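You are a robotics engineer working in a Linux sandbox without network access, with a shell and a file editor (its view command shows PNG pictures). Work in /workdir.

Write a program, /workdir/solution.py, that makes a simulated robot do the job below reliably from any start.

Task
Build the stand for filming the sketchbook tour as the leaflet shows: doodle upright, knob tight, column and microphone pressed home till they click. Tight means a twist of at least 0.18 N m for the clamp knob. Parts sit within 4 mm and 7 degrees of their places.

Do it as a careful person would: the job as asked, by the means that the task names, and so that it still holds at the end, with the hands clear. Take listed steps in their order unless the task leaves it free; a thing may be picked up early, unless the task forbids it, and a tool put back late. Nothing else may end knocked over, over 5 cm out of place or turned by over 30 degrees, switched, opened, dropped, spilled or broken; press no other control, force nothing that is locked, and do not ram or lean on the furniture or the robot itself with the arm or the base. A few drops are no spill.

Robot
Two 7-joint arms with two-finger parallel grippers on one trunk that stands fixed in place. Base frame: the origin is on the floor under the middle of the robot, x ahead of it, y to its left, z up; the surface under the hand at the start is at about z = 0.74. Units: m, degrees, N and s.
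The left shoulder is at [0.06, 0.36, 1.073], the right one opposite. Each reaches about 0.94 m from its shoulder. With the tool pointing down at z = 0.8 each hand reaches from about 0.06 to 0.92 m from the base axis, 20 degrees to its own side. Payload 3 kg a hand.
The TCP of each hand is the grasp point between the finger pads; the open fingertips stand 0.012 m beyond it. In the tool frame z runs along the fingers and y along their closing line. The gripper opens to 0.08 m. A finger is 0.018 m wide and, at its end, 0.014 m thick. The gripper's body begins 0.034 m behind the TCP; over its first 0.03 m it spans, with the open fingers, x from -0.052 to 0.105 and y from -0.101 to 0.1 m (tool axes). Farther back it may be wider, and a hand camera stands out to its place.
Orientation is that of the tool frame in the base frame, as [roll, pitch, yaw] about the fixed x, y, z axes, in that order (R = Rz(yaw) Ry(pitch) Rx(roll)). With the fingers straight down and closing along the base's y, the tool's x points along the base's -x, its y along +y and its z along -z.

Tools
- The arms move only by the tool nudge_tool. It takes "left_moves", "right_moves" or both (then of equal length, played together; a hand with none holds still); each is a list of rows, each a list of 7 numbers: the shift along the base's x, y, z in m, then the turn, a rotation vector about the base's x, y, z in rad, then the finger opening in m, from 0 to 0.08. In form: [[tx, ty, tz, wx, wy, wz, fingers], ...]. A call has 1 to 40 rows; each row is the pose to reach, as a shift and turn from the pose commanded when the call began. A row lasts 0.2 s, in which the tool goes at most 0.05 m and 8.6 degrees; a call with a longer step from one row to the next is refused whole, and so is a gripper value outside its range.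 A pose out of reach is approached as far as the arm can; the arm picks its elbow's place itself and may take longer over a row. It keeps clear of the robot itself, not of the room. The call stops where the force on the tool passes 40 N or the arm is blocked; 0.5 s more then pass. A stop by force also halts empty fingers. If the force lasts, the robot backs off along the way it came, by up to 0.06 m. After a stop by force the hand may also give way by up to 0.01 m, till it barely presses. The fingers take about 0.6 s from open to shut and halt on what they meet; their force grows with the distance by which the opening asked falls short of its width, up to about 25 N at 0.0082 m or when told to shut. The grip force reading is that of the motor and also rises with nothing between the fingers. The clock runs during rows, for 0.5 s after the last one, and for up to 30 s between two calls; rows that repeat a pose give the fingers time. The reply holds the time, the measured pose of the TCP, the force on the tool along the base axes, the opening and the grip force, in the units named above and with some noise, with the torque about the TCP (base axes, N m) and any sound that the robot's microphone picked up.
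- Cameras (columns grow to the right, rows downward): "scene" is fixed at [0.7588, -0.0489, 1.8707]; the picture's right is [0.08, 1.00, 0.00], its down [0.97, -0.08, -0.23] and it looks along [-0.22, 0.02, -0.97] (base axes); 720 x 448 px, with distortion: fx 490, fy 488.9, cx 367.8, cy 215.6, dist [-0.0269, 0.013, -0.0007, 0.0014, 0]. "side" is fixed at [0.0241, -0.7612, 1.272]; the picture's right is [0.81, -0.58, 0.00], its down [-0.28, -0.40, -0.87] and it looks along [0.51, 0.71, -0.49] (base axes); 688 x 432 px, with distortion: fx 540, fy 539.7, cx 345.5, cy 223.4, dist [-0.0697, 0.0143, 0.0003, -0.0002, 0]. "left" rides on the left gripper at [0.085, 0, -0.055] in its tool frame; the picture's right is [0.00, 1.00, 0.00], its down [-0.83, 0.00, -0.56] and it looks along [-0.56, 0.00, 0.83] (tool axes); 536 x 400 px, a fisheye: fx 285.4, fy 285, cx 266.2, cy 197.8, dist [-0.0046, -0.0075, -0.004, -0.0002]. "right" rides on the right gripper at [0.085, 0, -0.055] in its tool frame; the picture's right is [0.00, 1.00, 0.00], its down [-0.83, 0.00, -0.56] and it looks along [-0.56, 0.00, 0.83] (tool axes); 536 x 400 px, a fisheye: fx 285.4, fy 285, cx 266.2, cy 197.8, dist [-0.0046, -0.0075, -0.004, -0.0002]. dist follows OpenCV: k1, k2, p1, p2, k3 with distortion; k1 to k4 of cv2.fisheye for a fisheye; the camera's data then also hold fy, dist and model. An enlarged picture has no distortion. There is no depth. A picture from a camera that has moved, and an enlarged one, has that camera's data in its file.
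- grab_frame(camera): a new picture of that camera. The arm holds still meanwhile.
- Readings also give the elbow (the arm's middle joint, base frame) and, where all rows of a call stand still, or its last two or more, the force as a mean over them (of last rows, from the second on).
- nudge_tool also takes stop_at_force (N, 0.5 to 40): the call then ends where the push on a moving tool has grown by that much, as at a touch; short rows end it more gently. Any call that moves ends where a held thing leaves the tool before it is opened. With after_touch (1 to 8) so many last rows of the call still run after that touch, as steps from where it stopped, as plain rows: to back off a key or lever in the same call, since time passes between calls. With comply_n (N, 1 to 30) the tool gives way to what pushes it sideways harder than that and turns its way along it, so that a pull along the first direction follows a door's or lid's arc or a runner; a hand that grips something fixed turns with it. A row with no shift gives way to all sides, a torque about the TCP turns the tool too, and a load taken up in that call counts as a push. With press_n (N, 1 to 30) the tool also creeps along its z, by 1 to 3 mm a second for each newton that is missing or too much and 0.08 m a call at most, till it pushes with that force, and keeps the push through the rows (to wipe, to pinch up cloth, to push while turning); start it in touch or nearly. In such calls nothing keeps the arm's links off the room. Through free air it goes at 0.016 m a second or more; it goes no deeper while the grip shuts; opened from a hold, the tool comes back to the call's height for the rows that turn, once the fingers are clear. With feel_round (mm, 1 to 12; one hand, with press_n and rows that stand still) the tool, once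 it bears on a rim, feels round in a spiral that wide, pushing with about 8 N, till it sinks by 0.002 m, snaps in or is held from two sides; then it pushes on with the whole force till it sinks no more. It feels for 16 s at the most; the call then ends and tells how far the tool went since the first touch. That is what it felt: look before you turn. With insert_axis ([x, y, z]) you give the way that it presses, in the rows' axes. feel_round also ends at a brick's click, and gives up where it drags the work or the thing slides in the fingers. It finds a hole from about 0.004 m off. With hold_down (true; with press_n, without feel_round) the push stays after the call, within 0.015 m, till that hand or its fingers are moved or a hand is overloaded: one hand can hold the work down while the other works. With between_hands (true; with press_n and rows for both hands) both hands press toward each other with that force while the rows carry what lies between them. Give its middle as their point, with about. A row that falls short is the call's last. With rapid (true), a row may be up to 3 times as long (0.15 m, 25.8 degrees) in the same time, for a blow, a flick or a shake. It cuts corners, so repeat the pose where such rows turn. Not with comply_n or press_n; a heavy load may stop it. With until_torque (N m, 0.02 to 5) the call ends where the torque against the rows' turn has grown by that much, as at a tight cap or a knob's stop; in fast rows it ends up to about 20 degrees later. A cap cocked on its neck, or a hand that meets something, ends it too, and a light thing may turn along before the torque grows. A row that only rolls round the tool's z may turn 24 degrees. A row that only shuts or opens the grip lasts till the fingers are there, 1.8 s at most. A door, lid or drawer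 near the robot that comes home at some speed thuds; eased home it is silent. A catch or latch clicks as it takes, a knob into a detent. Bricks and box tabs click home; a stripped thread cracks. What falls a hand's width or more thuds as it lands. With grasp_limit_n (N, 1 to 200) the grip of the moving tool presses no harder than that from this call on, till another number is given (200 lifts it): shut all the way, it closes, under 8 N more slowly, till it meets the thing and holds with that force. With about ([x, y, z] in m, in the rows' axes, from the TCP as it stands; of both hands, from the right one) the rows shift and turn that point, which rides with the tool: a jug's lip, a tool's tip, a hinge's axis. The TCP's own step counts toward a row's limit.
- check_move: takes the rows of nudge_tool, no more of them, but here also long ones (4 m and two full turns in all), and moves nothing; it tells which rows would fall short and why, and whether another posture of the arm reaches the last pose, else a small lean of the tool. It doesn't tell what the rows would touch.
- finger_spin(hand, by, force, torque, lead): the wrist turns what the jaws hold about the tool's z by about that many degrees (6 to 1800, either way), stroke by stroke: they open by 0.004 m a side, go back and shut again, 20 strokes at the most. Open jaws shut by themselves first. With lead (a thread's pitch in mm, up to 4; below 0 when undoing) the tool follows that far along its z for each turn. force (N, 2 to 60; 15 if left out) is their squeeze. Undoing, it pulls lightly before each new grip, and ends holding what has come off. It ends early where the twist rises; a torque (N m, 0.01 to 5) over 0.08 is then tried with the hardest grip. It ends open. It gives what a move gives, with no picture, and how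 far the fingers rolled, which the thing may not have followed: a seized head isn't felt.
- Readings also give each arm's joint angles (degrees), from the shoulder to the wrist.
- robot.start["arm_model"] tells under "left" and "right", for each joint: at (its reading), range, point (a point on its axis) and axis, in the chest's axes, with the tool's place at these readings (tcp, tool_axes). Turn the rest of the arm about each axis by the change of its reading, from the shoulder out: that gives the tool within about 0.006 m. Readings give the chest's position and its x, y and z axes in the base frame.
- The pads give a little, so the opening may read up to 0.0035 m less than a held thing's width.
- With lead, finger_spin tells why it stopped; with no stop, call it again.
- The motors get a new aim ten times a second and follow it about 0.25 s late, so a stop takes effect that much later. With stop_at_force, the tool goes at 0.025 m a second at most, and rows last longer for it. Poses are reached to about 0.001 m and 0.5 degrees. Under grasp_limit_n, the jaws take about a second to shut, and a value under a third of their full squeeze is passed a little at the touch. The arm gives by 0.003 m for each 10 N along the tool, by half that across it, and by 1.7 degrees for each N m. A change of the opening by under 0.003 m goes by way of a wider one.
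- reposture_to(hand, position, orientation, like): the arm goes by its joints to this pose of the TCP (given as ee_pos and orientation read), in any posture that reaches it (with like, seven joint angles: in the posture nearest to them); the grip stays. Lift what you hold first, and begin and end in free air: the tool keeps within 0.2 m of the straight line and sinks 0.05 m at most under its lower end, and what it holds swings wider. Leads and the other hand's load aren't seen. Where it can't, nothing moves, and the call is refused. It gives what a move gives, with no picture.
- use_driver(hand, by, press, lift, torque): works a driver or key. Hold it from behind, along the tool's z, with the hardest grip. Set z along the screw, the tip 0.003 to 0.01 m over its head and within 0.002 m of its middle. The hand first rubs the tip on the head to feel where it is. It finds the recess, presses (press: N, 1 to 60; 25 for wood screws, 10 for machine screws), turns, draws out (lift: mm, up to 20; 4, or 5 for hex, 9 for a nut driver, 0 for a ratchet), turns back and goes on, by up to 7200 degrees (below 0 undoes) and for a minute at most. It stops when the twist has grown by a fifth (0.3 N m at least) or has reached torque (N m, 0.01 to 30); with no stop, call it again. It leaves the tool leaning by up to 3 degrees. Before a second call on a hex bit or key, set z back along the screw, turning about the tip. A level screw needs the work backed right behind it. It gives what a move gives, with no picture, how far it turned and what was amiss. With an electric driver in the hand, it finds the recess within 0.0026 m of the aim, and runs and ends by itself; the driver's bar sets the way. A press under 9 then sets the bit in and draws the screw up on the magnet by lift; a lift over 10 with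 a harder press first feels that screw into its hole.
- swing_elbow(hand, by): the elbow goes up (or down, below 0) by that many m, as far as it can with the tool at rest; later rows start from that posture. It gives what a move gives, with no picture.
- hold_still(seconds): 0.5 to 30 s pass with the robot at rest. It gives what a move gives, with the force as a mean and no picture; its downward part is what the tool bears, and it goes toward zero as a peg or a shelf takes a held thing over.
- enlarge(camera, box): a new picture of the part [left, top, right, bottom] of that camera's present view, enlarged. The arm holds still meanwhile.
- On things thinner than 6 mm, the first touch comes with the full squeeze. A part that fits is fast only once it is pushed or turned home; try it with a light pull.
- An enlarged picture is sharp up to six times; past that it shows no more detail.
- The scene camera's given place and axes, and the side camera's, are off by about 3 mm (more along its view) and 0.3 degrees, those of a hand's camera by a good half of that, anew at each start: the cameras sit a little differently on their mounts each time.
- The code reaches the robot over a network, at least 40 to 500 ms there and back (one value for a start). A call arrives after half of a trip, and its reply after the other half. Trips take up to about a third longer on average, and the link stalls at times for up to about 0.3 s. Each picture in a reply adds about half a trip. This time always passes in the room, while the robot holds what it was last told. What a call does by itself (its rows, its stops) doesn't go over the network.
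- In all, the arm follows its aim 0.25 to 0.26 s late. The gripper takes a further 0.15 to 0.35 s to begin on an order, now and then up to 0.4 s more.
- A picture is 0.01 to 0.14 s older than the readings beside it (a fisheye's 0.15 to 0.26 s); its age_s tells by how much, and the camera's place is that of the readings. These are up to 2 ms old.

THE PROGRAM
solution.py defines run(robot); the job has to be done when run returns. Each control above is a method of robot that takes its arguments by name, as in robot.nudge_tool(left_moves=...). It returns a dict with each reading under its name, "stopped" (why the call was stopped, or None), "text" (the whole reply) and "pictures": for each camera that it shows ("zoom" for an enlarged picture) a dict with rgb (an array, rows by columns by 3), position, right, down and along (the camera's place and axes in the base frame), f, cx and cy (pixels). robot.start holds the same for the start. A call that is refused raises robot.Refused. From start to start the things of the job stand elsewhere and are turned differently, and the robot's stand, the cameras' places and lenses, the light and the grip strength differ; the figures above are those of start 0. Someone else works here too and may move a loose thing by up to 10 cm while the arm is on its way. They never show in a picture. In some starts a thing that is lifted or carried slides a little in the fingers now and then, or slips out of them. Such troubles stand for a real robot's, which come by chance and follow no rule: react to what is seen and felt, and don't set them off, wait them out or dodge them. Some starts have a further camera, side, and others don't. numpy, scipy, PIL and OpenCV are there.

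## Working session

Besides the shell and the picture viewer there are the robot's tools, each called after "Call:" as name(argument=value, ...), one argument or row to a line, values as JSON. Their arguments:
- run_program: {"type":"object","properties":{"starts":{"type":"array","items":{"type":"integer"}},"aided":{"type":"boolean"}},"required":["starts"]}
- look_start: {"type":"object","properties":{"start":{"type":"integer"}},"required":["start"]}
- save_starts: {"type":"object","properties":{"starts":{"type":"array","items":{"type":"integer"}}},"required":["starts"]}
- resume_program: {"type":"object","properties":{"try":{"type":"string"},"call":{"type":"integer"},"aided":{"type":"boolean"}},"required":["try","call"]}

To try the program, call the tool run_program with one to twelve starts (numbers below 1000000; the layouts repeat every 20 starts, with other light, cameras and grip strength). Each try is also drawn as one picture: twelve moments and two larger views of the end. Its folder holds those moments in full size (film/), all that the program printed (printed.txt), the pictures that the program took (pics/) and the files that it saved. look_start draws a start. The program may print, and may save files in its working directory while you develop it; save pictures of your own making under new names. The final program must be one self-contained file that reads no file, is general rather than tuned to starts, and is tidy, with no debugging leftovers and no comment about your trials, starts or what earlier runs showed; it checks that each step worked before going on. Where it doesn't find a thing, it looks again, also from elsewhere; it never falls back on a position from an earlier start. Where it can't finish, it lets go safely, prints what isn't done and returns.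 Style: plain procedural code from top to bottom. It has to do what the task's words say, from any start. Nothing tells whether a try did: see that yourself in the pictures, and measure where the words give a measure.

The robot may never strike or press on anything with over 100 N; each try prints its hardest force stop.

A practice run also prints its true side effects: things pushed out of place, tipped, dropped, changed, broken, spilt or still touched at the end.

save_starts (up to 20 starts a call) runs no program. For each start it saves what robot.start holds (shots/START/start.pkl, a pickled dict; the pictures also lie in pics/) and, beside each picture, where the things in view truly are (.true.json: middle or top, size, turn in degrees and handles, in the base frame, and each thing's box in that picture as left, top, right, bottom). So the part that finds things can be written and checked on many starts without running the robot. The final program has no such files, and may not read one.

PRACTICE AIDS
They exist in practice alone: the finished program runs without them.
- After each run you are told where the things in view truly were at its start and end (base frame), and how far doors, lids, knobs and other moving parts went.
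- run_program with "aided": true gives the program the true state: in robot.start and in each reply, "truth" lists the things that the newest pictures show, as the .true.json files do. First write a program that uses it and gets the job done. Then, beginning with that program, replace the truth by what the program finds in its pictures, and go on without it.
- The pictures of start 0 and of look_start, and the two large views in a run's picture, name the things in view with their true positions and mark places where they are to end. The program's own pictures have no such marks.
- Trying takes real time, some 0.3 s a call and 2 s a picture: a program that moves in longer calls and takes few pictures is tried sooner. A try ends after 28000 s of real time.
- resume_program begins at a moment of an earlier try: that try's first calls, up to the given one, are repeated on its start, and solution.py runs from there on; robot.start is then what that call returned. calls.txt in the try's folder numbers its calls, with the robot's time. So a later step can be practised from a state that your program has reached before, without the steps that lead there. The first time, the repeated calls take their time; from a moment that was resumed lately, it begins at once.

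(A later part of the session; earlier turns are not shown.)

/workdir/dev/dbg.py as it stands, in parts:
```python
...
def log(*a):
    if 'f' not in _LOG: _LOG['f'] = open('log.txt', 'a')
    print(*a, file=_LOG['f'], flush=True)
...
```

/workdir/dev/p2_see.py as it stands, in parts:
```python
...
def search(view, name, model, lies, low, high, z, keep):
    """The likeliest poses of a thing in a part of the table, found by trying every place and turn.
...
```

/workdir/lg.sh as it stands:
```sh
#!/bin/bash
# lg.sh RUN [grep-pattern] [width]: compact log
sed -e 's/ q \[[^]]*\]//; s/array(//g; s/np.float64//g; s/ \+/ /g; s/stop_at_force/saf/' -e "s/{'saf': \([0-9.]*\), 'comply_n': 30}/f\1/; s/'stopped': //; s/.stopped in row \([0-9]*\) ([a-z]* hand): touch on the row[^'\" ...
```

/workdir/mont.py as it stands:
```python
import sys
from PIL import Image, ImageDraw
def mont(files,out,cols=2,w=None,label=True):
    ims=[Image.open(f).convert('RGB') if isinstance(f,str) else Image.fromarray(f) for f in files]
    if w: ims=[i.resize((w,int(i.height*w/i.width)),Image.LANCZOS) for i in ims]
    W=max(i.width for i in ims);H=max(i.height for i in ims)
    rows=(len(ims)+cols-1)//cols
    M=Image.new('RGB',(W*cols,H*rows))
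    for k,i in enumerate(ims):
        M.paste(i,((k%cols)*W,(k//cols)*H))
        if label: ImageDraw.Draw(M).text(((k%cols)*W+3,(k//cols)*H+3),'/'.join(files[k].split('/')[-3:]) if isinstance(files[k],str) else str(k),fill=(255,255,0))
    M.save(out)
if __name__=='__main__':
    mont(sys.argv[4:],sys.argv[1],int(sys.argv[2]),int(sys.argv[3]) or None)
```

```bash
cd /workdir; ./lg.sh 022_start63 'SETBACK|=====|ASIDE|TRUE' 200; awk '/===== microphone/,0' runs/022_start63/log.txt | sed 's/array(//g; s/np.float64//g' | grep -v '^sight' | cut -c1-230 | head -90
```

```text
===== battery at call 49 cpu 50
TRUE base [0.66, 0.05, 0.762] -90.0 batt [0.8 0.1 -0.2] 90.0
===== rest at call 78 cpu 54
TRUE base [0.66, 0.05, 0.762] -90.0 rest [0. 0. -0.1] -90.0
===== book at call 105 cpu 59
TRUE base [0.66, 0.05, 0.762] -90.0 book [0. 1. -0.4] -90.0
===== column at call 130 cpu 62
plan long spacer ('left', 'ASIDE', 'cost 3.1', 'tcp', [0., 0., 50.]), 'pick', [-15., -4., -14.]), 'place', [-45., -11., -11.]), 'fall', (0.0))
plan long spacer ('left', 'ASIDE', 'cost 3.1', 'tcp', [0., 0., 50.]), 'pick', [-15., -4., -15.]), 'place', [-45., -11., -11.]), 'fall', (0.0))
plan long spacer ('left', 'ASIDE', 'cost 3.1', 'tcp', [0., 0., 50.]), 'pick', [-15., -4., -15.]), 'place', [-45., -11., -11.]), 'fall', (0.0))
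TRUE base [0.66, 0.05, 0.762] -90.0 colu [-0.3 0. -0.2] -90.0
===== long spacer at call 185 cpu 75
TRUE base [0.66, 0.05, 0.762] -90.0 colu [-0.3 0. -0.2] -90.0; long [-0.3 -1. 0.2] 0.0
===== ring light at call 214 cpu 79
SETBACK the fingers met something on their way to the ring light
TRUE base [0.66, 0.05, 0.762] -90.0 colu [-0.3 0. -0.2] -90.0; ring [0.1 0. -1.8] -90.0
===== short spacer at call 272 cpu 105
TRUE base [0.66, 0.05, 0.762] -90.0 colu [-0.3 0. -0.2] -90.0; shor [-0.3 0. 0.7] -90.0
===== arm at call 304 cpu 108
TRUE base [0.66, 0.05, 0.762] -90.0 colu [-0.3 0. -0.2] -90.0; arm [-0.1 0. -2.8] -90.0
===== knob at call 331 cpu 115
TRUE base [0.66, 0.05, 0.762] -90.0 colu [-0.3 0. -0.2] -90.0; knob [-0.4 0. 0.2] -10.0
===== microphone at call 360 cpu 122
TRUE base [0.66, 0.05, 0.762] -90.0 colu [0.7 0. -0.2] -90.0; micr [-4.3 -7. -6.8] 67.0
===== camera at call 407 cpu 125
TRUE base [0.66, 0.05, 0.762] -90.0 batt [0.8 -0.9 -0.2] 90.0; rest [1. 0. -0.1] -90.0; book [1. 1. -0.4] -90.0; colu [-0.3 0. -0.2] -90.0; long [-0.3 0. 0.2] 0.0; ring [0.1 0. 0.2] -90.0; shor [-0.3 
===== microphone at call 360 cpu 122
plan microphone ('right', 'stand', 'cost 1.5', 'tcp', [ 0. ,  0. , 32.2]), 'pick', [74., -0.,  0.]), 'place', [75., -0.,  0.]), 'fall', (0.0)) 0.1s
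  #362 t894.0 nudge r 21  [778.8 -98.8 884.3  74.1  -0.4   0.2] F [0.3, 0.6, -0.5] o 0.0798 q [  2  56  28  65 -26  65 -43] 
fit recognise microphone v [363] x4 score 0.86 moved [-1.17 -0.33  0.32] [-0.02  0.03  0.43] err [-0.8 -1.3  0.5] 0.1s
fit refresh_neighbours right board v [363] x1 score 0.04 moved [-0.05 -1.2  -0.  ] [0.   0.   0.12] err  0.1s
plan microphone ('right', 'stand', 'cost 1.5', 'tcp', [ 0. ,  0. , 32.2]), 'pick', [75., -0.,  0.]), 'place', [75., -0.,  0.]), 'fall', (0.0)) 0.1s
  #365 t896.8 nudge r 5  [702.  -85.1 847.5  75.    0.3   0. ] F [-0.5, -0.1, 0.6] o 0.0355 q [ -1  46  30  90 -27  51 -37] 
fit recognise microphone v [363, 366] x4 score 0.88 moved [ 0.31 -0.47  1.21] [0.   0.06 3.73] err [-0.5 -1.8  1.8] 0.4s
plan microphone ('right', 'stand', 'cost 1.5', 'tcp', [ 0. ,  0. , 32.2]), 'pick', [63., -0.,  0.]), 'place', [75., -0.,  0.]), 'fall', (0.0)) 0.1s
  #368 t899.5 nudge r 4  [702.  -83.  847.9  63.2   0.1   0.2] F [0.4, 0.3, -0.7] o 0.0355 q [  1  46  27  90 -25  51 -26] 
fit recognise microphone v [363, 366, 369] x4 score 0.87 moved [ 0.06  0.24 -0.36] [-0.04  0.09  8.47] err [-0.4 -1.5  1.4] 0.4s
plan microphone ('right', 'stand', 'cost 1.5', 'tcp', [ 0. ,  0. , 32.2]), 'pick', [72., -0.,  0.]), 'place', [75., -0.,  0.]), 'fall', (0.0)) 0.1s
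  #370 t901.8 nudge r 3  [701.9 -83.  847.8  63.2   0.1   0.2] F [0.8, 1.2, -0.1] o 0.0355 q [  1  46  27  90 -25  51 -26] 
  #371 t904.1 nudge r 8 {'stop_at_force': 6, 'comply_n': 30} [700.9 -82.5 824.4  71.6  -0.2  -0.2] F [0.4, -0.2, 0.1] o 0.0355 q [  1  48  28  90 -28  49 -33] 
  #372 t905.3 nudge r 2 {'stop_at_force': 6, 'comply_n': 30} [701.5 -82.6 823.1  72.   -0.1   0.1] F [0.1, 0.7, 0.8] o 0.0355 q [  1  49  28  89 -27  49 -34] 
  #373 t908.9 nudge r 14 {'stop_at_force': 6, 'comply_n': 30} [701.9 -82.3 773.4  71.5  -0.1   0.1] F [0.1, -0.2, -0.8] o 0.0355 q [  2  54  25  87 -29  46 -32] 
fit pick_up microphone v [374] x1 score 0.84 moved [ 0.05  0.44 -0.36] [ 0.07  0.01 -0.14] err [-0.4 -1.1  1. ] 0.0s
  #375 t911.2 nudge r 3  [701.9 -82.3 773.5  71.5  -0.1   0.1] F [-0.4, 0.4, 0.2] o 0.0195 q [  2  54  25  87 -29  46 -32] 
fit measure_grip microphone v [376] x1 score 0.75 moved [-0.07  0.03  0.03] [-0.01 -0.05 -0.  ] err [-0.2 -1.5  1.4] 0.0s
  #377 t914.3 nudge r 9 {'stop_at_force': 12, 'comply_n': 30} [702.  -82.1 804.   71.5  -0.1   0.1] F [-0.8, 0.2, 1.1] o 0.0195 q [  2  51  26  88 -28  48 -33] 
  #379 t919.7 nudge r 21  [683.5  47.8 967.8  75.1   0.1   0.1] F [0.6, -0.3, 0.4] o 0.0195 q [ 12  46  32  71 -24  69 -30] 
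fit measure_grip microphone v [380] x1 score 0.67 moved [ 0.07 -0.01  0.13] [ 0.   -0.21 -0.  ] err [-0.6 -1.5  1.5] 0.0s
fit check_grip microphone v [380] x6 score 0.77 moved [-2.31  0.03 -0.04] [  0.   -17.72   0.  ] err [-0.   0.8  1.7] 0.3s
  #382 t922.6 nudge r 5  [681.9  50.6 968.6  75.2 -17.6   4.3] F [0.1, 0.6, -0.2] o 0.0195 q [ 29  64  24  33 -31 100 -34] 
fit measure_grip microphone v [383] x1 score 0.77 moved [-0.06  0.   -0.11] [-0.    0.12 -0.  ] err [0.5 1.2 1.5] 0.0s
fit refit_parent arm v [384] x1 score 0.50 moved [0.49 0.1  0.03] [ 0. -0. -0.] err [-0.6 -0.6 -0.2] 0.1s
fit refit_parent arm v [384] x1 score 0.52 moved [0.63 0.03 0.  ] [ 0.   -0.   -0.22] err [-0.5 -0.5 -0.2] 0.1s
  #385 t925.4 nudge r 4 {'stop_at_force': 6, 'comply_n': 30} [682.6  50.4 957.3  75.3 -17.    4.8] F [0.3, 0.0, 0.0] o 0.0195 q [ 28  64  24  36 -31  98 -34] 
   over [-0.5 -0.2 10.4] [0.1 0.3 0.1]
  #386 t927.0 nudge r 8 {'stop_at_force': 7, 'comply_n': 30} [682.6  50.6 956.4  75.3 -17.    4.8] F [-0.4, -0.2, 1.2] o 0.0195 q [ 28  63  24  36 -31  98 -34] {'stopped': "stopped in row 5 (right hand): touch on the row's line, a
   over [-0.5 -0.   9.5] [0.1 0.3 0.1]
  #387 t928.4 nudge r 7 {'stop_at_force': 7, 'comply_n': 30} [682.4  50.8 956.4  75.3 -17.    4.8] F [0.2, -0.4, 1.1] o 0.0195 q [ 28  63  24  36 -31  98 -34] {'stopped': "stopped in row 4 (right hand): touch on the row's line, as
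   over [-0.7  0.2  9.5] [0.1 0.3 0.1]
  #388 t929.6 nudge r 2 {'stop_at_force': 12, 'comply_n': 30} [682.   50.6 958.3  75.3 -17.    4.8] F [-0.3, 0.2, 0.0] o 0.0195 q [ 28  64  24  36 -31  98 -34] 
  #389 t930.7 nudge r 2 {'stop_at_force': 6, 'comply_n': 30} [685.1  51.4 959.5  75.2 -17.2   4.3] F [0.3, 0.0, 1.0] o 0.0195 q [ 29  65  23  33 -31  99 -34] 
   over [ 2.3  0.7 12.6] [-0.1 -0.2  0.2]
  #390 t932.6 nudge r 9 {'stop_at_force': 7, 'comply_n': 30} [685.4  51.  956.5  75.1 -17.2   4.3] F [0.5, -0.8, 0.9] o 0.0195 q [ 29  65  23  34 -31  98 -34] {'stopped': "stopped in row 6 (right hand): touch on the row's line, as
   over [2.6 0.3 9.6] [-0.1 -0.3  0.1]
  #391 t934.1 nudge r 7 {'stop_at_force': 7, 'comply_n': 30} [685.5  51.2 956.5  75.2 -17.1   4.2] F [-0.6, 0.2, 1.5] o 0.0195 q [ 29  65  23  33 -31  99 -34] {'stopped': "stopped in row 4 (right hand): touch on the row's line, as
   over [2.8 0.6 9.6] [ 0.  -0.3  0.2]
  #392 t935.3 nudge r 2 {'stop_at_force': 12, 'comply_n': 30} [685.5  51.1 958.2  75.2 -17.2   4.3] F [0.1, -0.1, -0.1] o 0.0195 q [ 29  65  23  32 -31  99 -34] 
  #393 t936.6 nudge r 3 {'stop_at_force': 6, 'comply_n': 30} [681.3  50.6 958.7  75.2 -17.2   4.3] F [0.7, -0.6, -0.4] o 0.0195 q [ 28  62  24  39 -31  97 -33] 
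   over [-1.5 -0.1 11.8] [-0.1 -0.2  0.2]
  #394 t938.3 nudge r 8 {'stop_at_force': 7, 'comply_n': 30} [681.1  50.8 956.4  75.2 -17.2   4.3] F [-0.6, -0.5, 1.0] o 0.0195 q [ 27  62  24  40 -31  96 -33] {'stopped': "stopped in row 5 (right hand): touch on the row's line, a
   over [-1.7  0.1  9.5] [-0.1 -0.2  0.2]
  #395 t939.7 nudge r 7 {'stop_at_force': 7, 'comply_n': 30} [680.7  51.1 956.3  75.2 -17.2   4.3] F [-0.3, 0.5, 1.3] o 0.0195 q [ 27  62  24  40 -30  96 -33] {'stopped': "stopped in row 4 (right hand): touch on the row's line, as
   over [-2.1  0.4  9.4] [-0.1 -0.2  0.2]
  #396 t940.9 nudge r 2 {'stop_at_force': 12, 'comply_n': 30} [680.5  51.1 958.3  75.2 -17.2   4.3] F [-0.4, -0.5, -0.4] o 0.0195 q [ 28  61  24  40 -30  96 -33] 
  #397 t942.1 nudge r 2 {'stop_at_force': 6, 'comply_n': 30} [683.7  52.4 959.   75.2 -17.2   4.3] F [0.2, 0.2, -0.2] o 0.0195 q [ 29  65  23  33 -31  99 -34] 
   over [ 0.9  1.7 12.1] [-0.1 -0.2  0.2]
  #398 t943.8 nudge r 9 {'stop_at_force': 7, 'comply_n': 30} [684.   52.3 956.4  75.1 -17.2   4.4] F [-0.8, -0.3, 1.1] o 0.0195 q [ 29  64  23  34 -30  98 -34] {'stopped': "stopped in row 6 (right hand): touch on the row's line, a
   over [1.2 1.6 9.5] [-0.1 -0.2  0.1]
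  #399 t945.3 nudge r 7 {'stop_at_force': 7, 'comply_n': 30} [683.7  52.5 956.4  75.2 -17.2   4.3] F [-0.5, 0.2, 2.4] o 0.0195 q [ 29  64  23  35 -30  98 -34] {'stopped': "stopped in row 4 (right hand): touch on the row's line, as
   over [0.9 1.8 9.5] [-0.1 -0.2  0.2]
  #400 t946.5 nudge r 2 {'stop_at_force': 12, 'comply_n': 30} [683.4  52.7 958.3  75.2 -17.2   4.3] F [-0.6, -0.6, -0.2] o 0.0195 q [ 29  64  23  34 -30  99 -34] 
  #401 t947.7 nudge r 2 {'stop_at_force': 6, 'comply_n': 30} [682.3  49.1 959.1  75.2 -17.2   4.3] F [-0.6, -0.2, 0.4] o 0.0195 q [ 28  62  23  39 -30  97 -33] 
   over [-0.5 -1.6 12.2] [-0.1 -0.2  0.2]
  #402 t950.2 nudge r 9 {'stop_at_force': 7, 'comply_n': 30} [681.6  48.3 949.8  75.1 -17.2   4.4] F [-0.5, -0.8, 1.5] o 0.0195 q [ 27  61  23  42 -30  95 -32] {'stopped': "stopped in row 9 (right hand): touch on the row's line, a
   over [-1.2 -2.4  2.9] [-0.1 -0.2  0.1]
  #403 t952.5 nudge r 8 {'press_n': 15, 'insert_axis': [0, 0, -1]} [681.8  48.7 948.6  75.1 -17.1   4.1] F [-1.3, -1.5, 14.3] o 0.0197 q [ 27  61  23  42 -30  94 -32] 
  #404 t954.9 nudge r 8 {'press_n': 22, 'insert_axis': [0, 0, -1]} [682.4  52.  946.   75.2 -16.7   3.6] F [1.8, 5.0, 20.7] o 0.0198 q [ 27  61  23  43 -30  93 -32] 
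  #405 t957.3 nudge r 8 {'press_n': 30, 'insert_axis': [0, 0, -1]} [682.8  51.2 932.8  75.1 -16.7   3.4] F [-4.4, 0.7, 28.3] o 0.0197 q [ 26  61  23  45 -30  91 -31] 
   over [  0.5   0.8 -14.1] [ 0.4 -1.1  0.2]
  #406 t959.6 nudge r 3  [681.3  52.5 933.2  75.2 -16.8   3. ] F [-7.0, -0.7, 3.6] o 0.0261 q [ 26  60  23  46 -30  90 -31] 
  #407 t960.6 nudge r 11 {'stop_at_force': 6, 'comply_n': 30} [681.4  52.5 933.2  75.2 -16.7   3.1] F [-7.4, -0.2, 3.7] o 0.0261 q [ 26  60  23  46 -30  90 -31] {'right hand out of reach, approached as far as the arm can': 'row 1 
TRUE base [0.66, 0.05, 0.762] -90.0 colu [ 0.7  0.  -0.2] -90.0; micr [-4.3 -7.  -6.8] 67.0
===== camera at call 407 cpu 125
plan camera ('left', 'stand', 'cost 0.7', 'tcp', [ 0.,  0., 30.]), 'pick', [-118.,   -1.,    0.]), 'place', [ 0., -0.,  0.]), 'fall', (0.0)) 0.0s
  check: right hand would fall short: row 1, 2, 3, 4, 5 (row 1: the arm is stretched; short by 0.03 m and 0.0 degrees; another posture of the arm reaches the last pose)
  check: right hand would fall short: row 1, 2, 3, 4, 5, 6 (row 1: the arm is stretched; short by 0.016 m and 0.0 degrees; another posture of the arm reaches the last pose)
  check: right hand would fall short: row 2, 3 (row 2: the arm is stretched; short by 0.028 m and 0.0 degrees; another posture of the arm reaches the last pose)
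  check: right hand would fall short: row 1, 2, 3, 4, 5 (row 1: the arm is stretched; short by 0.03 m and 0.0 degrees; another posture of the arm reaches the last pose)
  check: right hand would fall short: row 1, 2, 3 (row 1: the arm is stretched; short by 0.03 m and 0.0 degrees; another posture of the arm reaches the last pose)
  check: right hand would fall short: row 1, 2, 3, 4, 5, 6 (row 1: the arm is stretched; short by 0.03 m and 0.0 degrees; another posture of the arm reaches the last pose)
  check: right hand would fall short: row 1, 2, 3, 4, 5 (row 1: the arm is stretched; short by 0.03 m and 0.0 degrees; another posture of the arm reaches the last pose)
  check: right hand would fall short: row 1, 2, 3, 4, 5, 6, 7, 8 (row 1: the arm is stretched; short by 0.016 m and 0.0 degrees; another posture of the arm reaches the last pose)
  check: right hand would fall short: row 1, 2, 3, 4, 5, 6 (row 1: the arm is stretched; short by 0.016 m and 0.0 degrees; another posture of the arm reaches the last pose)
  check: right hand would fall short: row 1, 2, 3, 4, 5, 6, 7 (row 1: the arm is stretched; short by 0.029 m and 0.0 degrees; another posture of the arm reaches the last pose)
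  check: right hand would fall short: row 1, 2, 3, 4, 5, 6, 7 (row 1: the arm is stretched; short by 0.008 m and 0.0 degrees; another posture of the arm reaches the last pose)
  check: right hand would fall short: row 1, 2, 3, 4, 5, 6 (row 1: the arm is stretched; short by 0.044 m and 0.0 degrees; another posture of the arm reaches the last pose)
  check: right hand would fall short: row 1, 2, 3, 4, 5, 6, 7 (row 1: the arm is stretched; short by 0.016 m and 0.0 degrees; another posture of the arm reaches the last pose)
  check: right hand would fall short: row 2, 3, 4, 5, 6, 7, 8, 9 (row 2: the arm is stretched; short by 0.028 m and 0.0 degrees; another posture of the arm reaches the last pose)
  check: right hand would fall short: row 1, 2, 3 (row 1: the arm is stretched; short by 0.016 m and 0.0 degrees; another posture of the arm reaches the last pose)
  check: right hand would fall short: row 2, 3, 4, 5, 6, 7, 8 (row 2: the arm is stretched; short by 0.034 m and 0.0 degrees; another posture of the arm reaches the last pose)
  check: right hand would fall short: row 2, 3, 4, 5, 6, 7, 8 (row 2: the arm is stretched; short by 0.028 m and 0.0 degrees; another posture of the arm reaches the last pose)
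  check: right hand would fall short: row 1, 2, 3, 4, 5, 6, 7, 8, 9 (row 1: the arm is stretched; short by 0.016 m and 0.0 degrees; another posture of the arm reaches the last pose)
  #426 t981.7 nudge r 12 {'stop_at_force': 10} [ 682.3   49.1 1120.6   74.3  -12.6   -6.8] F [0.6, -1.1, 0.9] o 0.0279 q [ 27  46  23  46 -30  94 -32] {'heard': 'thud, thud, thud, thud'}
  #427 t985.3 repos r 0 {'position': [0.45, -0.25, 1.12], 'orientation': [-180.0, 0.0, -135.0], 'like': [15.754831677951897, -27.033693851848575, 0.0005654470338574574, 138.66751297775465, 0.011398465635558219, 68.36037711704842, 
  #429 t989.0 nudge r 13  [ 268.8 -617.3 1098.7  -30.1   -0.2    0. ] F [-0.5, 0.4, -0.2] o 0.0279 q [-25 -44 -22 151 -16  71  -6] 
  #431 t994.8 nudge l 24  [ 428.7  201.   878.7 -117.8   -1.2    0.5] F [-0.5, -0.3, 0.6] o 0.0801 q [ -5  -3  29 156   6  27 -99] 
```

```bash
cd /workdir; ls runs/022_start63/v | grep -E '^(37|38)'; python3 mont.py /tmp/m.jpg 4 400 runs/022_start63/v/376_measure*.jpg runs/022_start63/v/380_check*.jpg runs/022_start63/v/383_meas*.jpg runs/022_start63/v/384_refit*.jpg; ls runs/022_start63/film; grep -n "#38[67]\|#402\|#403\|#407" runs/022_start63/log.txt | sed 's/.*q \[[^]]*\]//' | cut -c1-600
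```

```text
374.pkl
374_pick_up_microphone.fit
374_pick_up_microphone.jpg
376.pkl
376_measure_grip_microphone.fit
376_measure_grip_microphone.jpg
380.pkl
380_check_grip_microphone.fit
380_check_grip_microphone.jpg
380_measure_grip_microphone.fit
380_measure_grip_microphone.jpg
383.pkl
383_measure_grip_microphone.fit
383_measure_grip_microphone.jpg
384.pkl
384_refit_parent_arm.fit
384_refit_parent_arm.jpg
00_0s.png
01_38s.png
02_67s.png
03_137s.png
04_172s.png
05_244s.png
06_306s.png
07_428s.png
08_531s.png
09_778s.png
10_934s.png
11_1059s.png
 {'stopped': "stopped in row 5 (right hand): touch on the row's line, as far along as the tool got", 'stopped in row 5 (right hand)': "touch on the row's line, as far along as the tool got"}
 {'stopped': "stopped in row 4 (right hand): touch on the row's line, as far along as the tool got", 'stopped in row 4 (right hand)': "touch on the row's line, as far along as the tool got"}
 {'stopped': "stopped in row 9 (right hand): touch on the row's line, as far along as the tool got", 'stopped in row 9 (right hand)': "touch on the row's line, as far along as the tool got"}
 
 {'right hand out of reach, approached as far as the arm can': 'row 1 (row 1: the arm is stretched; short by 0.004 m and 0.0 degrees)'}
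```

View /tmp/m.jpg

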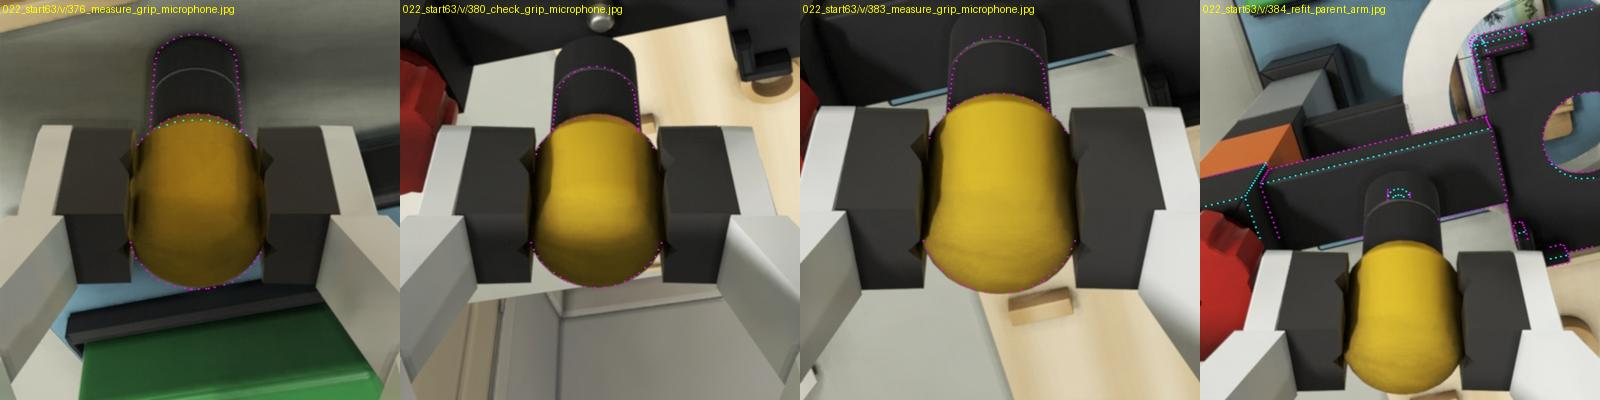

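```bash
cd /workdir; python3 - <<'E'
import re,glob
n=0
for f in sorted(glob.glob('/workdir/runs/01[6789]*/log.txt')+glob.glob('/workdir/runs/02*/log.txt')):
    L=open(f).read().split('\n');base=None
    for i,l in enumerate(L):
        g=re.match(r'fit (measure_grip|check_grip) (.*?) v \[(\d+)\] x\d+ score (\S+) moved \[(.*?)\] \[(.*?)\] err \[?(.*?)\]? ',l)
        if not g: continue
        e=re.search(r'err \[(.*?)\]',l)
        if not e: continue
        rec=(g.group(2),g.group(3),float(g.group(4)),[round(float(x),1) for x in g.group(5).split()],[round(float(x)) for x in g.group(6).split()],[float(x) for x in e.group(1).split()])
        if g.group(1)=='measure_grip':
            base=rec;cur=rec[2];k=0;n+=1
            if max(map(abs,rec[5]))>3: print(f[14:25],'BIGERR',rec)
        else:
            gain=0.05 if 'x6' in l else 0.12
            if rec[2]>cur+gain: cur=rec[2];print(f[14:25],'SLIDE',base[0],base[1],base[2],'->',rec[2:5],'err',base[5],'->',rec[5])
print(n)
E
```

```text
016_start23 SLIDE long spacer 231 0.64 -> (0.95, [0.0, -0.0, -0.9], [0, 0, 0]) err [0.2, 1.9, -0.4] -> [0.3, 1.9, 0.3]
016_start23 BIGERR ('ring light', '251', 0.52, [0.3, -0.2, -0.0], [0, -1, 0], [0.7, -0.0, 3.9])
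016_start23 BIGERR ('ring light', '255', 0.52, [0.1, 0.1, 0.1], [0, 1, 0], [0.1, 0.1, 4.9])
016_start23 BIGERR ('short spacer', '288', 0.9, [-0.1, 0.3, 0.1], [0, 0, 0], [-0.0, -1.3, 3.7])
016_start23 BIGERR ('arm', '312', 0.62, [0.1, 0.3, -0.0], [0, 0, 0], [0.7, 1.1, 3.1])
016_start23 BIGERR ('arm', '317', 0.56, [0.1, -0.1, 0.1], [0, 0, 0], [0.5, 0.2, 3.5])
016_start24 SLIDE battery 67 0.67 -> (0.78, [-0.1, 0.5, -1.0], [0, 1, 0]) err [-1.8, -0.2, 2.2] -> [-1.8, -0.2, 3.0]
016_start24 BIGERR ('column', '152', 0.77, [0.1, -0.3, -0.1], [0, 0, 0], [-0.5, -1.2, 3.2])
016_start24 BIGERR ('column', '156', 0.75, [0.2, -0.1, 0.1], [0, 0, 0], [-0.5, 3.3, 0.7])
016_start24 BIGERR ('column', '161', 0.75, [0.1, 0.1, 0.1], [0, 0, 0], [-1.1, -0.7, 3.3])
016_start24 SLIDE column 259 0.61 -> (0.72, [0.0, -0.1, -4.5], [0, -3, 0]) err [0.3, -0.1, 0.2] -> [0.4, -0.0, 4.8]
016_start24 BIGERR ('long spacer', '326', 0.75, [0.3, -0.4, 0.1], [0, 0, 0], [-0.3, 1.4, 3.4])
016_start24 BIGERR ('long spacer', '330', 0.79, [0.1, 0.2, 0.1], [0, 0, 0], [-1.0, 0.6, 3.6])
016_start24 SLIDE ring light 353 0.17 -> (0.42, [1.4, 1.0, 0.2], [0, 0, 2]) err [-0.2, 1.8, 2.3] -> [0.5, 0.6, 2.2]
016_start24 BIGERR ('knob', '434', 0.6, [0.1, -0.1, 0.1], [0, 0, 0], [0.2, -0.8, 3.2])
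016_start24 BIGERR ('knob', '438', 0.55, [0.0, 0.2, 0.1], [0, 0, 0], [-0.5, -1.5, 3.8])
016_start25 SLIDE long spacer 332 0.57 -> (0.66, [0.5, 0.0, 3.0], [0, 1, 0]) err [-1.2, -1.0, 2.2] -> [-1.2, -0.9, -0.7]
016_start25 SLIDE long spacer 332 0.57 -> (0.79, [1.2, 0.1, -0.0], [0, 0, 0]) err [-1.2, -1.0, 2.2] -> [-0.4, -1.0, 2.2]
016_start25 BIGERR ('ring light', '357', 0.55, [-0.2, 0.7, -0.1], [0, 0, 0], [0.3, -0.2, 3.5])
016_start25 BIGERR ('ring light', '361', 0.55, [-0.2, -0.2, -0.2], [0, 0, 0], [0.7, -0.4, 4.0])
016_start26 BIGERR ('battery', '65', 0.34, [-0.1, 0.3, -0.1], [0, -1, 0], [0.0, 1.0, 4.6])
016_start26 SLIDE battery 65 0.34 -> (0.86, [0.0, 0.1, 3.2], [0, 0, 0]) err [0.0, 1.0, 4.6] -> [-0.0, 0.9, 1.2]
016_start27 SLIDE battery 66 0.67 -> (0.75, [0.0, 0.3, -0.9], [0, -1, 0]) err [0.5, -0.2, 1.0] -> [0.3, -0.1, 1.7]
016_start27 SLIDE column 145 0.7 -> (0.76, [-0.0, -0.3, -0.6], [0, 1, 0]) err [-0.5, 2.2, 0.3] -> [-0.5, 2.2, 0.7]
016_start27 BIGERR ('ring light', '195', 0.42, [0.3, -0.1, -0.1], [0, 0, 0], [-0.6, 0.3, 3.2])
016_start27 BIGERR ('ring light', '226', 0.44, [0.2, -0.0, -0.1], [0, 0, 0], [-0.2, 0.5, 3.2])
016_start27 BIGERR ('ring light', '230', 0.36, [-0.3, -0.2, -0.2], [0, 1, 0], [-0.1, 1.0, 3.6])
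016_start27 SLIDE ring light 230 0.36 -> (0.44, [-0.3, -0.2, -2.1], [0, 0, 0]) err [-0.1, 1.0, 3.6] -> [-0.1, 1.0, 5.6]
016_start27 SLIDE microphone 334 0.71 -> (0.77, [-0.0, -0.6, 0.4], [0, -1, 0]) err [0.3, -1.0, 2.5] -> [0.4, -0.9, 2.2]
016_start27 BIGERR ('camera', '359', 0.78, [-0.3, 0.3, -0.4], [0, 0, 0], [-0.4, 0.2, 3.9])
016_start31 BIGERR ('column', '155', 0.74, [-0.1, 0.0, 0.0], [0, 0, 0], [-1.0, 3.1, 0.9])
016_start31 BIGERR ('long spacer', '179', 0.79, [1.1, -0.6, 0.2], [0, 0, 0], [0.5, 1.4, 4.1])
016_start31 BIGERR ('long spacer', '183', 0.7, [0.1, 0.2, 0.2], [0, -1, 0], [-0.4, 0.8, 3.6])
016_start31 SLIDE long spacer 183 0.7 -> (0.78, [0.3, 0.2, 2.5], [0, -1, 0]) err [-0.4, 0.8, 3.6] -> [-0.4, 0.8, 1.2]
016_start31 BIGERR ('ring light', '201', 0.58, [0.1, -0.1, -0.1], [0, 0, 0], [1.4, 0.3, 3.4])
016_start31 BIGERR ('ring light', '205', 0.5, [-0.2, -0.0, -0.2], [0, 0, 0], [1.1, 0.2, 3.3])
016_start33 SLIDE battery 153 0.72 -> (0.8, [-0.1, -0.4, -0.3], [0, -5, 0]) err [0.6, -0.1, 1.8] -> [0.7, -0.2, 1.9]
016_start33 SLIDE battery 178 0.71 -> (0.8, [-0.1, -0.4, -0.3], [0, -6, 0]) err [0.1, -1.2, 1.9] -> [0.1, -1.3, 2.0]
016_start33 SLIDE battery 242 0.73 -> (0.82, [-0.1, -0.3, -0.0], [0, -6, 0]) err [0.4, -1.5, 1.7] -> [0.5, -1.5, 1.7]
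016_start33 SLIDE battery 266 0.68 -> (0.79, [-0.1, -0.4, -0.1], [0, -6, 0]) err [-0.1, -1.4, 2.0] -> [-0.0, -1.5, 2.0]
016_start33 SLIDE battery 291 0.61 -> (0.76, [-0.1, -0.3, -0.7], [0, -7, 0]) err [0.6, -1.5, 2.2] -> [0.8, -1.7, 2.6]
016_start33 SLIDE battery 316 0.58 -> (0.8, [-2.1, -0.2, 0.6], [0, -4, 0]) err [0.1, -1.4, 1.9] -> [0.3, 0.5, 0.9]
017_start28 BIGERR ('ring light', '235', 0.48, [-0.1, 0.1, -0.1], [0, 2, 0], [-0.1, -0.6, 5.0])
017_start28 SLIDE ring light 235 0.48 -> (0.6, [0.1, 0.1, 2.6], [0, 5, 0]) err [-0.1, -0.6, 5.0] -> [0.1, -0.6, 2.3]
017_start28 SLIDE short spacer 262 0.42 -> (0.94, [0.0, 0.2, 2.2], [0, 0, 0]) err [-0.3, 0.2, 2.8] -> [-0.3, 0.1, 0.5]
017_start30 SLIDE column 213 0.7 -> (0.76, [-0.0, -0.1, -0.7], [0, 0, 0]) err [-0.3, 1.2, -0.5] -> [-0.2, 1.2, -0.1]
017_start32 BIGERR ('ring light', '236', 0.46, [-0.1, 0.0, -0.1], [0, 1, 0], [-0.3, -0.6, 4.9])
017_start32 SLIDE ring light 236 0.46 -> (0.58, [-0.2, 0.0, 2.3], [0, 4, 0]) err [-0.3, -0.6, 4.9] -> [-0.3, -0.6, 2.5]
017_start32 SLIDE microphone 336 0.46 -> (0.8, [-0.0, -0.1, 1.6], [0, -1, 0]) err [-0.6, -0.3, 2.0] -> [-0.5, -0.2, 0.5]
017_start36 BIGERR ('microphone', '308', 0.12, [0.0, -0.0, 0.0], [0, 0, 0], [-0.7, -0.7, 3.7])
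017_start36 SLIDE microphone 308 0.12 -> (0.77, [-0.0, -0.0, 2.8], [0, -1, 0]) err [-0.7, -0.7, 3.7] -> [-0.7, -0.6, 0.9]
017_start37 SLIDE battery 70 0.28 -> (0.75, [0.0, -0.8, 2.9], [0, 2, 0]) err [0.6, -0.2, 2.6] -> [0.6, -0.5, -0.3]
018_start28 BIGERR ('battery', '65', 0.25, [-0.0, 0.2, 0.0], [0, 0, 0], [-0.8, 0.3, 3.4])
018_start28 SLIDE battery 65 0.25 -> (0.87, [0.0, 0.2, 3.0], [0, 1, 0]) err [-0.8, 0.3, 3.4] -> [-0.8, 0.3, 0.4]
018_start28 SLIDE knob 286 0.65 -> (0.74, [-1.9, 0.1, 1.9], [0, -8, 0]) err [-0.1, -0.5, 2.2] -> [-1.3, 0.5, 0.3]
018_start30 BIGERR ('battery', '78', 0.33, [0.1, 0.1, 0.2], [0, 1, 0], [-0.5, -0.2, 4.2])
018_start30 SLIDE battery 78 0.33 -> (0.75, [-0.0, 0.1, 2.5], [0, -4, 0]) err [-0.5, -0.2, 4.2] -> [-0.4, -0.2, 1.9]
018_start30 SLIDE battery 139 0.58 -> (0.89, [-0.0, -0.2, 1.8], [0, 2, 0]) err [0.3, 0.4, 1.6] -> [0.3, 0.3, -0.3]
018_start30 SLIDE short spacer 324 0.68 -> (0.9, [0.1, -0.1, 1.5], [0, 0, 0]) err [-0.4, 2.3, 1.2] -> [-0.4, 2.0, 0.2]
018_start30 SLIDE arm 351 0.52 -> (0.58, [-1.0, 0.2, 0.1], [0, 0, 0]) err [-0.5, -0.4, 0.5] -> [-0.1, -0.3, 0.4]
018_start34 SLIDE battery 71 0.73 -> (0.79, [0.0, 0.9, 0.8], [0, -2, 0]) err [0.6, 0.7, -0.5] -> [0.7, 0.7, -1.2]
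018_start34 SLIDE rest 93 0.41 -> (0.68, [0.1, -0.1, 3.1], [0, 4, 0]) err [-0.7, 1.4, 2.4] -> [-0.7, 1.2, -0.7]
018_start34 BIGERR ('ring light', '206', 0.5, [-0.0, 0.1, -0.0], [0, 1, 0], [1.5, -0.4, 3.9])
018_start34 SLIDE ring light 206 0.5 -> (0.59, [-0.1, 0.0, 2.1], [0, 3, 0]) err [1.5, -0.4, 3.9] -> [1.4, -0.4, 1.7]
018_start35 SLIDE battery 70 0.73 -> (0.82, [-0.0, 0.4, 0.7], [0, -1, 0]) err [-0.6, 1.2, 0.9] -> [-0.5, 1.2, 0.3]
018_start38 SLIDE long spacer 304 0.57 -> (0.8, [5.2, 0.1, 0.3], [0, 5, 0]) err [0.4, 2.1, -0.6] -> [0.4, -3.1, -1.0]
018_start38 BIGERR ('short spacer', '395', 0.28, [-0.1, 0.3, -0.1], [0, 1, 0], [0.2, 0.4, 6.6])
018_start38 SLIDE short spacer 395 0.28 -> (0.82, [0.2, 0.4, 6.5], [0, 0, 0]) err [0.2, 0.4, 6.6] -> [0.5, 0.3, 0.1]
018_start40 SLIDE book 127 0.42 -> (0.65, [-0.2, 0.2, 0.4], [0, -7, 0]) err [0.5, -1.8, 1.8] -> [0.1, -1.0, 1.9]
018_start40 SLIDE book 130 0.61 -> (0.72, [0.0, 0.3, 1.9], [0, 2, 0]) err [-0.2, -0.5, 2.4] -> [-0.2, -0.4, 0.6]
018_start40 SLIDE column 156 0.57 -> (0.71, [-0.6, 0.2, -0.7], [1, 0, 0]) err [-0.9, 0.8, -1.7] -> [-0.4, 0.6, -1.1]
018_start41 SLIDE battery 80 0.72 -> (0.78, [0.0, 0.9, 0.7], [0, -1, 0]) err [0.3, 0.5, -0.2] -> [0.4, 0.5, -0.7]
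018_start41 SLIDE ring light 208 0.46 -> (0.53, [0.0, 0.1, -1.6], [0, -1, 0]) err [-0.2, -0.1, 1.0] -> [-0.2, -0.1, 2.6]
019_start44 SLIDE battery 65 0.57 -> (0.83, [-0.1, 0.1, -1.5], [0, 1, 0]) err [-0.3, 0.4, -1.0] -> [-0.4, 0.3, 0.2]
019_start46 SLIDE knob 280 0.45 -> (0.62, [-1.0, 0.6, -0.1], [0, 1, -9]) err [-0.6, -0.3, 0.6] -> [-0.8, 0.7, 0.5]
019_start47 SLIDE microphone 302 0.67 -> (0.8, [-2.2, 0.4, 1.1], [0, -3, 0]) err [-1.6, -1.4, 1.2] -> [-0.6, 0.5, 0.1]
019_start48 SLIDE battery 90 0.68 -> (0.84, [-2.6, -0.7, 1.0], [0, -1, 0]) err [-1.0, 0.1, 0.8] -> [1.5, 0.2, -0.4]
019_start49 SLIDE battery 77 0.2 -> (0.86, [2.5, 0.3, 1.4], [0, 1, 0]) err [1.2, -0.2, 2.0] -> [-1.3, 0.1, 0.6]
019_start49 BIGERR ('long spacer', '184', 0.59, [0.1, -0.4, 0.1], [0, -1, 0], [0.6, -0.4, 3.2])
019_start49 SLIDE long spacer 184 0.59 -> (0.72, [0.2, -0.6, 5.1], [0, 1, 0]) err [0.6, -0.4, 3.2] -> [0.7, -0.1, -1.9]
019_start49 SLIDE short spacer 237 0.67 -> (0.93, [0.1, 0.3, 1.3], [0, 2, 0]) err [0.0, 0.4, 1.3] -> [-0.0, 0.4, 0.2]
019_start50 SLIDE column 170 0.65 -> (0.74, [-0.4, -0.7, -0.6], [0, 0, 0]) err [0.3, 0.2, -1.1] -> [0.0, -0.1, -0.7]
019_start50 SLIDE arm 275 0.49 -> (0.59, [-1.1, 0.5, 0.2], [0, 0, 0]) err [-0.7, -0.3, 0.9] -> [-0.2, -0.2, 0.7]
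021_start43 SLIDE column 162 0.67 -> (0.73, [0.0, 0.6, -0.5], [0, -3, 0]) err [-0.0, 0.8, -1.1] -> [0.1, 0.9, -0.8]
021_start43 SLIDE ring light 285 0.31 -> (0.37, [0.0, 0.7, -0.1], [0, 0, 1]) err [0.3, 1.2, 1.3] -> [0.4, 1.4, 1.3]
021_start46 SLIDE knob 281 0.47 -> (0.63, [-1.9, 0.2, 0.8], [1, 0, -3]) err [-0.7, -0.1, 1.1] -> [-0.3, 1.7, 0.1]
021_start51 SLIDE column 147 0.66 -> (0.72, [-0.0, 0.2, -0.6], [0, 0, 0]) err [0.1, -0.0, 0.4] -> [0.1, -0.0, 0.9]
021_start53 SLIDE short spacer 242 0.72 -> (0.9, [2.5, -0.6, -0.7], [0, 0, 0]) err [0.3, 0.6, 0.1] -> [0.5, -1.7, 1.2]
021_start54 SLIDE battery 69 0.63 -> (0.83, [-0.1, 0.2, -1.2], [0, 0, 0]) err [0.2, 0.4, -1.0] -> [0.0, 0.4, -0.1]
021_start54 SLIDE long spacer 176 0.61 -> (0.85, [1.3, 0.1, 0.0], [0, 0, 0]) err [0.5, -0.2, 1.8] -> [1.2, -0.2, 1.8]
021_start55 SLIDE battery 77 0.59 -> (0.77, [-2.5, 0.4, 2.7], [0, -1, 0]) err [-3.0, -0.2, 1.7] -> [-0.4, 0.1, -0.9]
021_start55 SLIDE column 161 0.58 -> (0.72, [-0.5, -0.9, 0.8], [0, -2, 0]) err [-0.7, -2.3, -1.2] -> [-0.9, -2.8, -1.9]
021_start55 SLIDE short spacer 257 0.69 -> (0.77, [0.1, -0.3, -0.9], [0, -1, 0]) err [0.1, 1.2, -1.3] -> [0.2, 1.1, -0.4]
022_start56 SLIDE column 147 0.7 -> (0.76, [-0.0, -0.5, -0.6], [0, 0, 0]) err [-0.7, 0.7, -0.6] -> [-0.7, 0.8, -0.2]
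022_start57 SLIDE battery 77 0.6 -> (0.83, [-2.5, -0.2, 1.1], [0, -2, 0]) err [-0.7, -0.4, 1.1] -> [1.7, -0.4, -0.1]
022_start57 SLIDE column 160 0.68 -> (0.74, [-0.5, -0.0, -0.1], [0, -3, 0]) err [0.6, 1.5, -0.6] -> [0.7, 1.0, -0.6]
022_start57 SLIDE microphone 264 0.6 -> (0.75, [-0.1, 0.0, -0.8], [0, -3, 0]) err [-0.6, 1.4, 1.5] -> [-0.7, 1.4, 2.1]
022_start57 SLIDE microphone 352 0.67 -> (0.81, [-0.0, 0.1, 0.6], [0, -2, 0]) err [-0.6, 1.2, 2.1] -> [-0.5, 1.1, 1.6]
022_start58 SLIDE column 150 0.72 -> (0.78, [-0.0, -0.1, -0.6], [0, 0, 0]) err [0.4, 0.2, -0.9] -> [0.4, 0.3, -0.5]
022_start58 BIGERR ('long spacer', '170', 0.56, [-1.2, 0.2, -0.2], [0, 0, 0], [-0.5, 0.4, -3.3])
022_start58 BIGERR ('long spacer', '174', 0.49, [0.0, -0.0, -0.1], [0, 0, 0], [-0.4, -0.2, -3.6])
022_start58 SLIDE long spacer 174 0.49 -> (0.72, [0.2, -0.2, -3.6], [0, 0, 0]) err [-0.4, -0.2, -3.6] -> [-0.1, 0.0, -0.0]
022_start58 BIGERR ('microphone', '334', 0.34, [0.0, 0.0, 0.0], [0, 0, 0], [-0.4, -1.5, 3.5])
022_start58 SLIDE microphone 334 0.34 -> (0.75, [-0.0, 0.0, 2.6], [0, 0, 0]) err [-0.4, -1.5, 3.5] -> [-0.4, -1.4, 1.0]
022_start60 SLIDE rest 104 0.53 -> (0.76, [0.8, -0.5, 3.4], [0, 0, 0]) err [0.3, -0.2, 2.5] -> [0.4, -0.1, -0.1]
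022_start60 SLIDE book 128 0.46 -> (0.67, [0.0, -0.2, -2.0], [0, -1, 0]) err [0.1, -0.4, -1.2] -> [0.1, -0.6, 0.4]
022_start60 SLIDE column 246 0.55 -> (0.74, [-0.8, -0.6, -1.0], [0, -2, 0]) err [-0.6, -0.0, -1.4] -> [-0.8, -0.8, -0.7]
022_start60 BIGERR ('arm', '370', 0.38, [0.2, -0.2, 0.2], [0, -1, 0], [0.9, 0.3, 4.1])
022_start60 SLIDE arm 370 0.38 -> (0.6, [0.3, -0.7, 3.3], [0, -5, 0]) err [0.9, 0.3, 4.1] -> [0.9, 0.7, 1.0]
022_start63 SLIDE battery 72 0.65 -> (0.73, [-2.5, 0.1, 0.9], [0, -4, 0]) err [-0.9, 0.2, 0.5] -> [1.4, 0.1, -0.6]
022_start63 SLIDE long spacer 206 0.61 -> (0.8, [-1.2, 0.3, -0.4], [1, 0, 0]) err [0.3, -1.4, 1.3] -> [-0.4, -1.3, 1.6]
022_start63 BIGERR ('short spacer', '293', 0.38, [0.1, 0.5, 0.1], [0, 0, 0], [-0.5, 0.5, 4.0])
022_start63 SLIDE short spacer 293 0.38 -> (0.91, [2.5, 0.7, 2.4], [0, 5, 0]) err [-0.5, 0.5, 4.0] -> [-0.7, -1.9, 1.7]
022_start63 BIGERR ('arm', '324', 0.21, [0.3, 0.5, 0.2], [0, -1, 0], [-0.4, -0.7, 4.1])
022_start63 SLIDE arm 324 0.21 -> (0.56, [0.3, 0.7, 4.5], [0, 1, 0]) err [-0.4, -0.7, 4.1] -> [-0.4, -0.9, -0.2]
022_start63 SLIDE microphone 380 0.67 -> (0.77, [-2.3, 0.0, -0.0], [0, -18, 0]) err [-0.6, -1.5, 1.5] -> [-0.0, 0.8, 1.7]
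022_start66 BIGERR ('long spacer', '218', 0.67, [0.0, -0.1, 0.1], [0, 0, 0], [2.0, -0.4, 3.9])
1076
```

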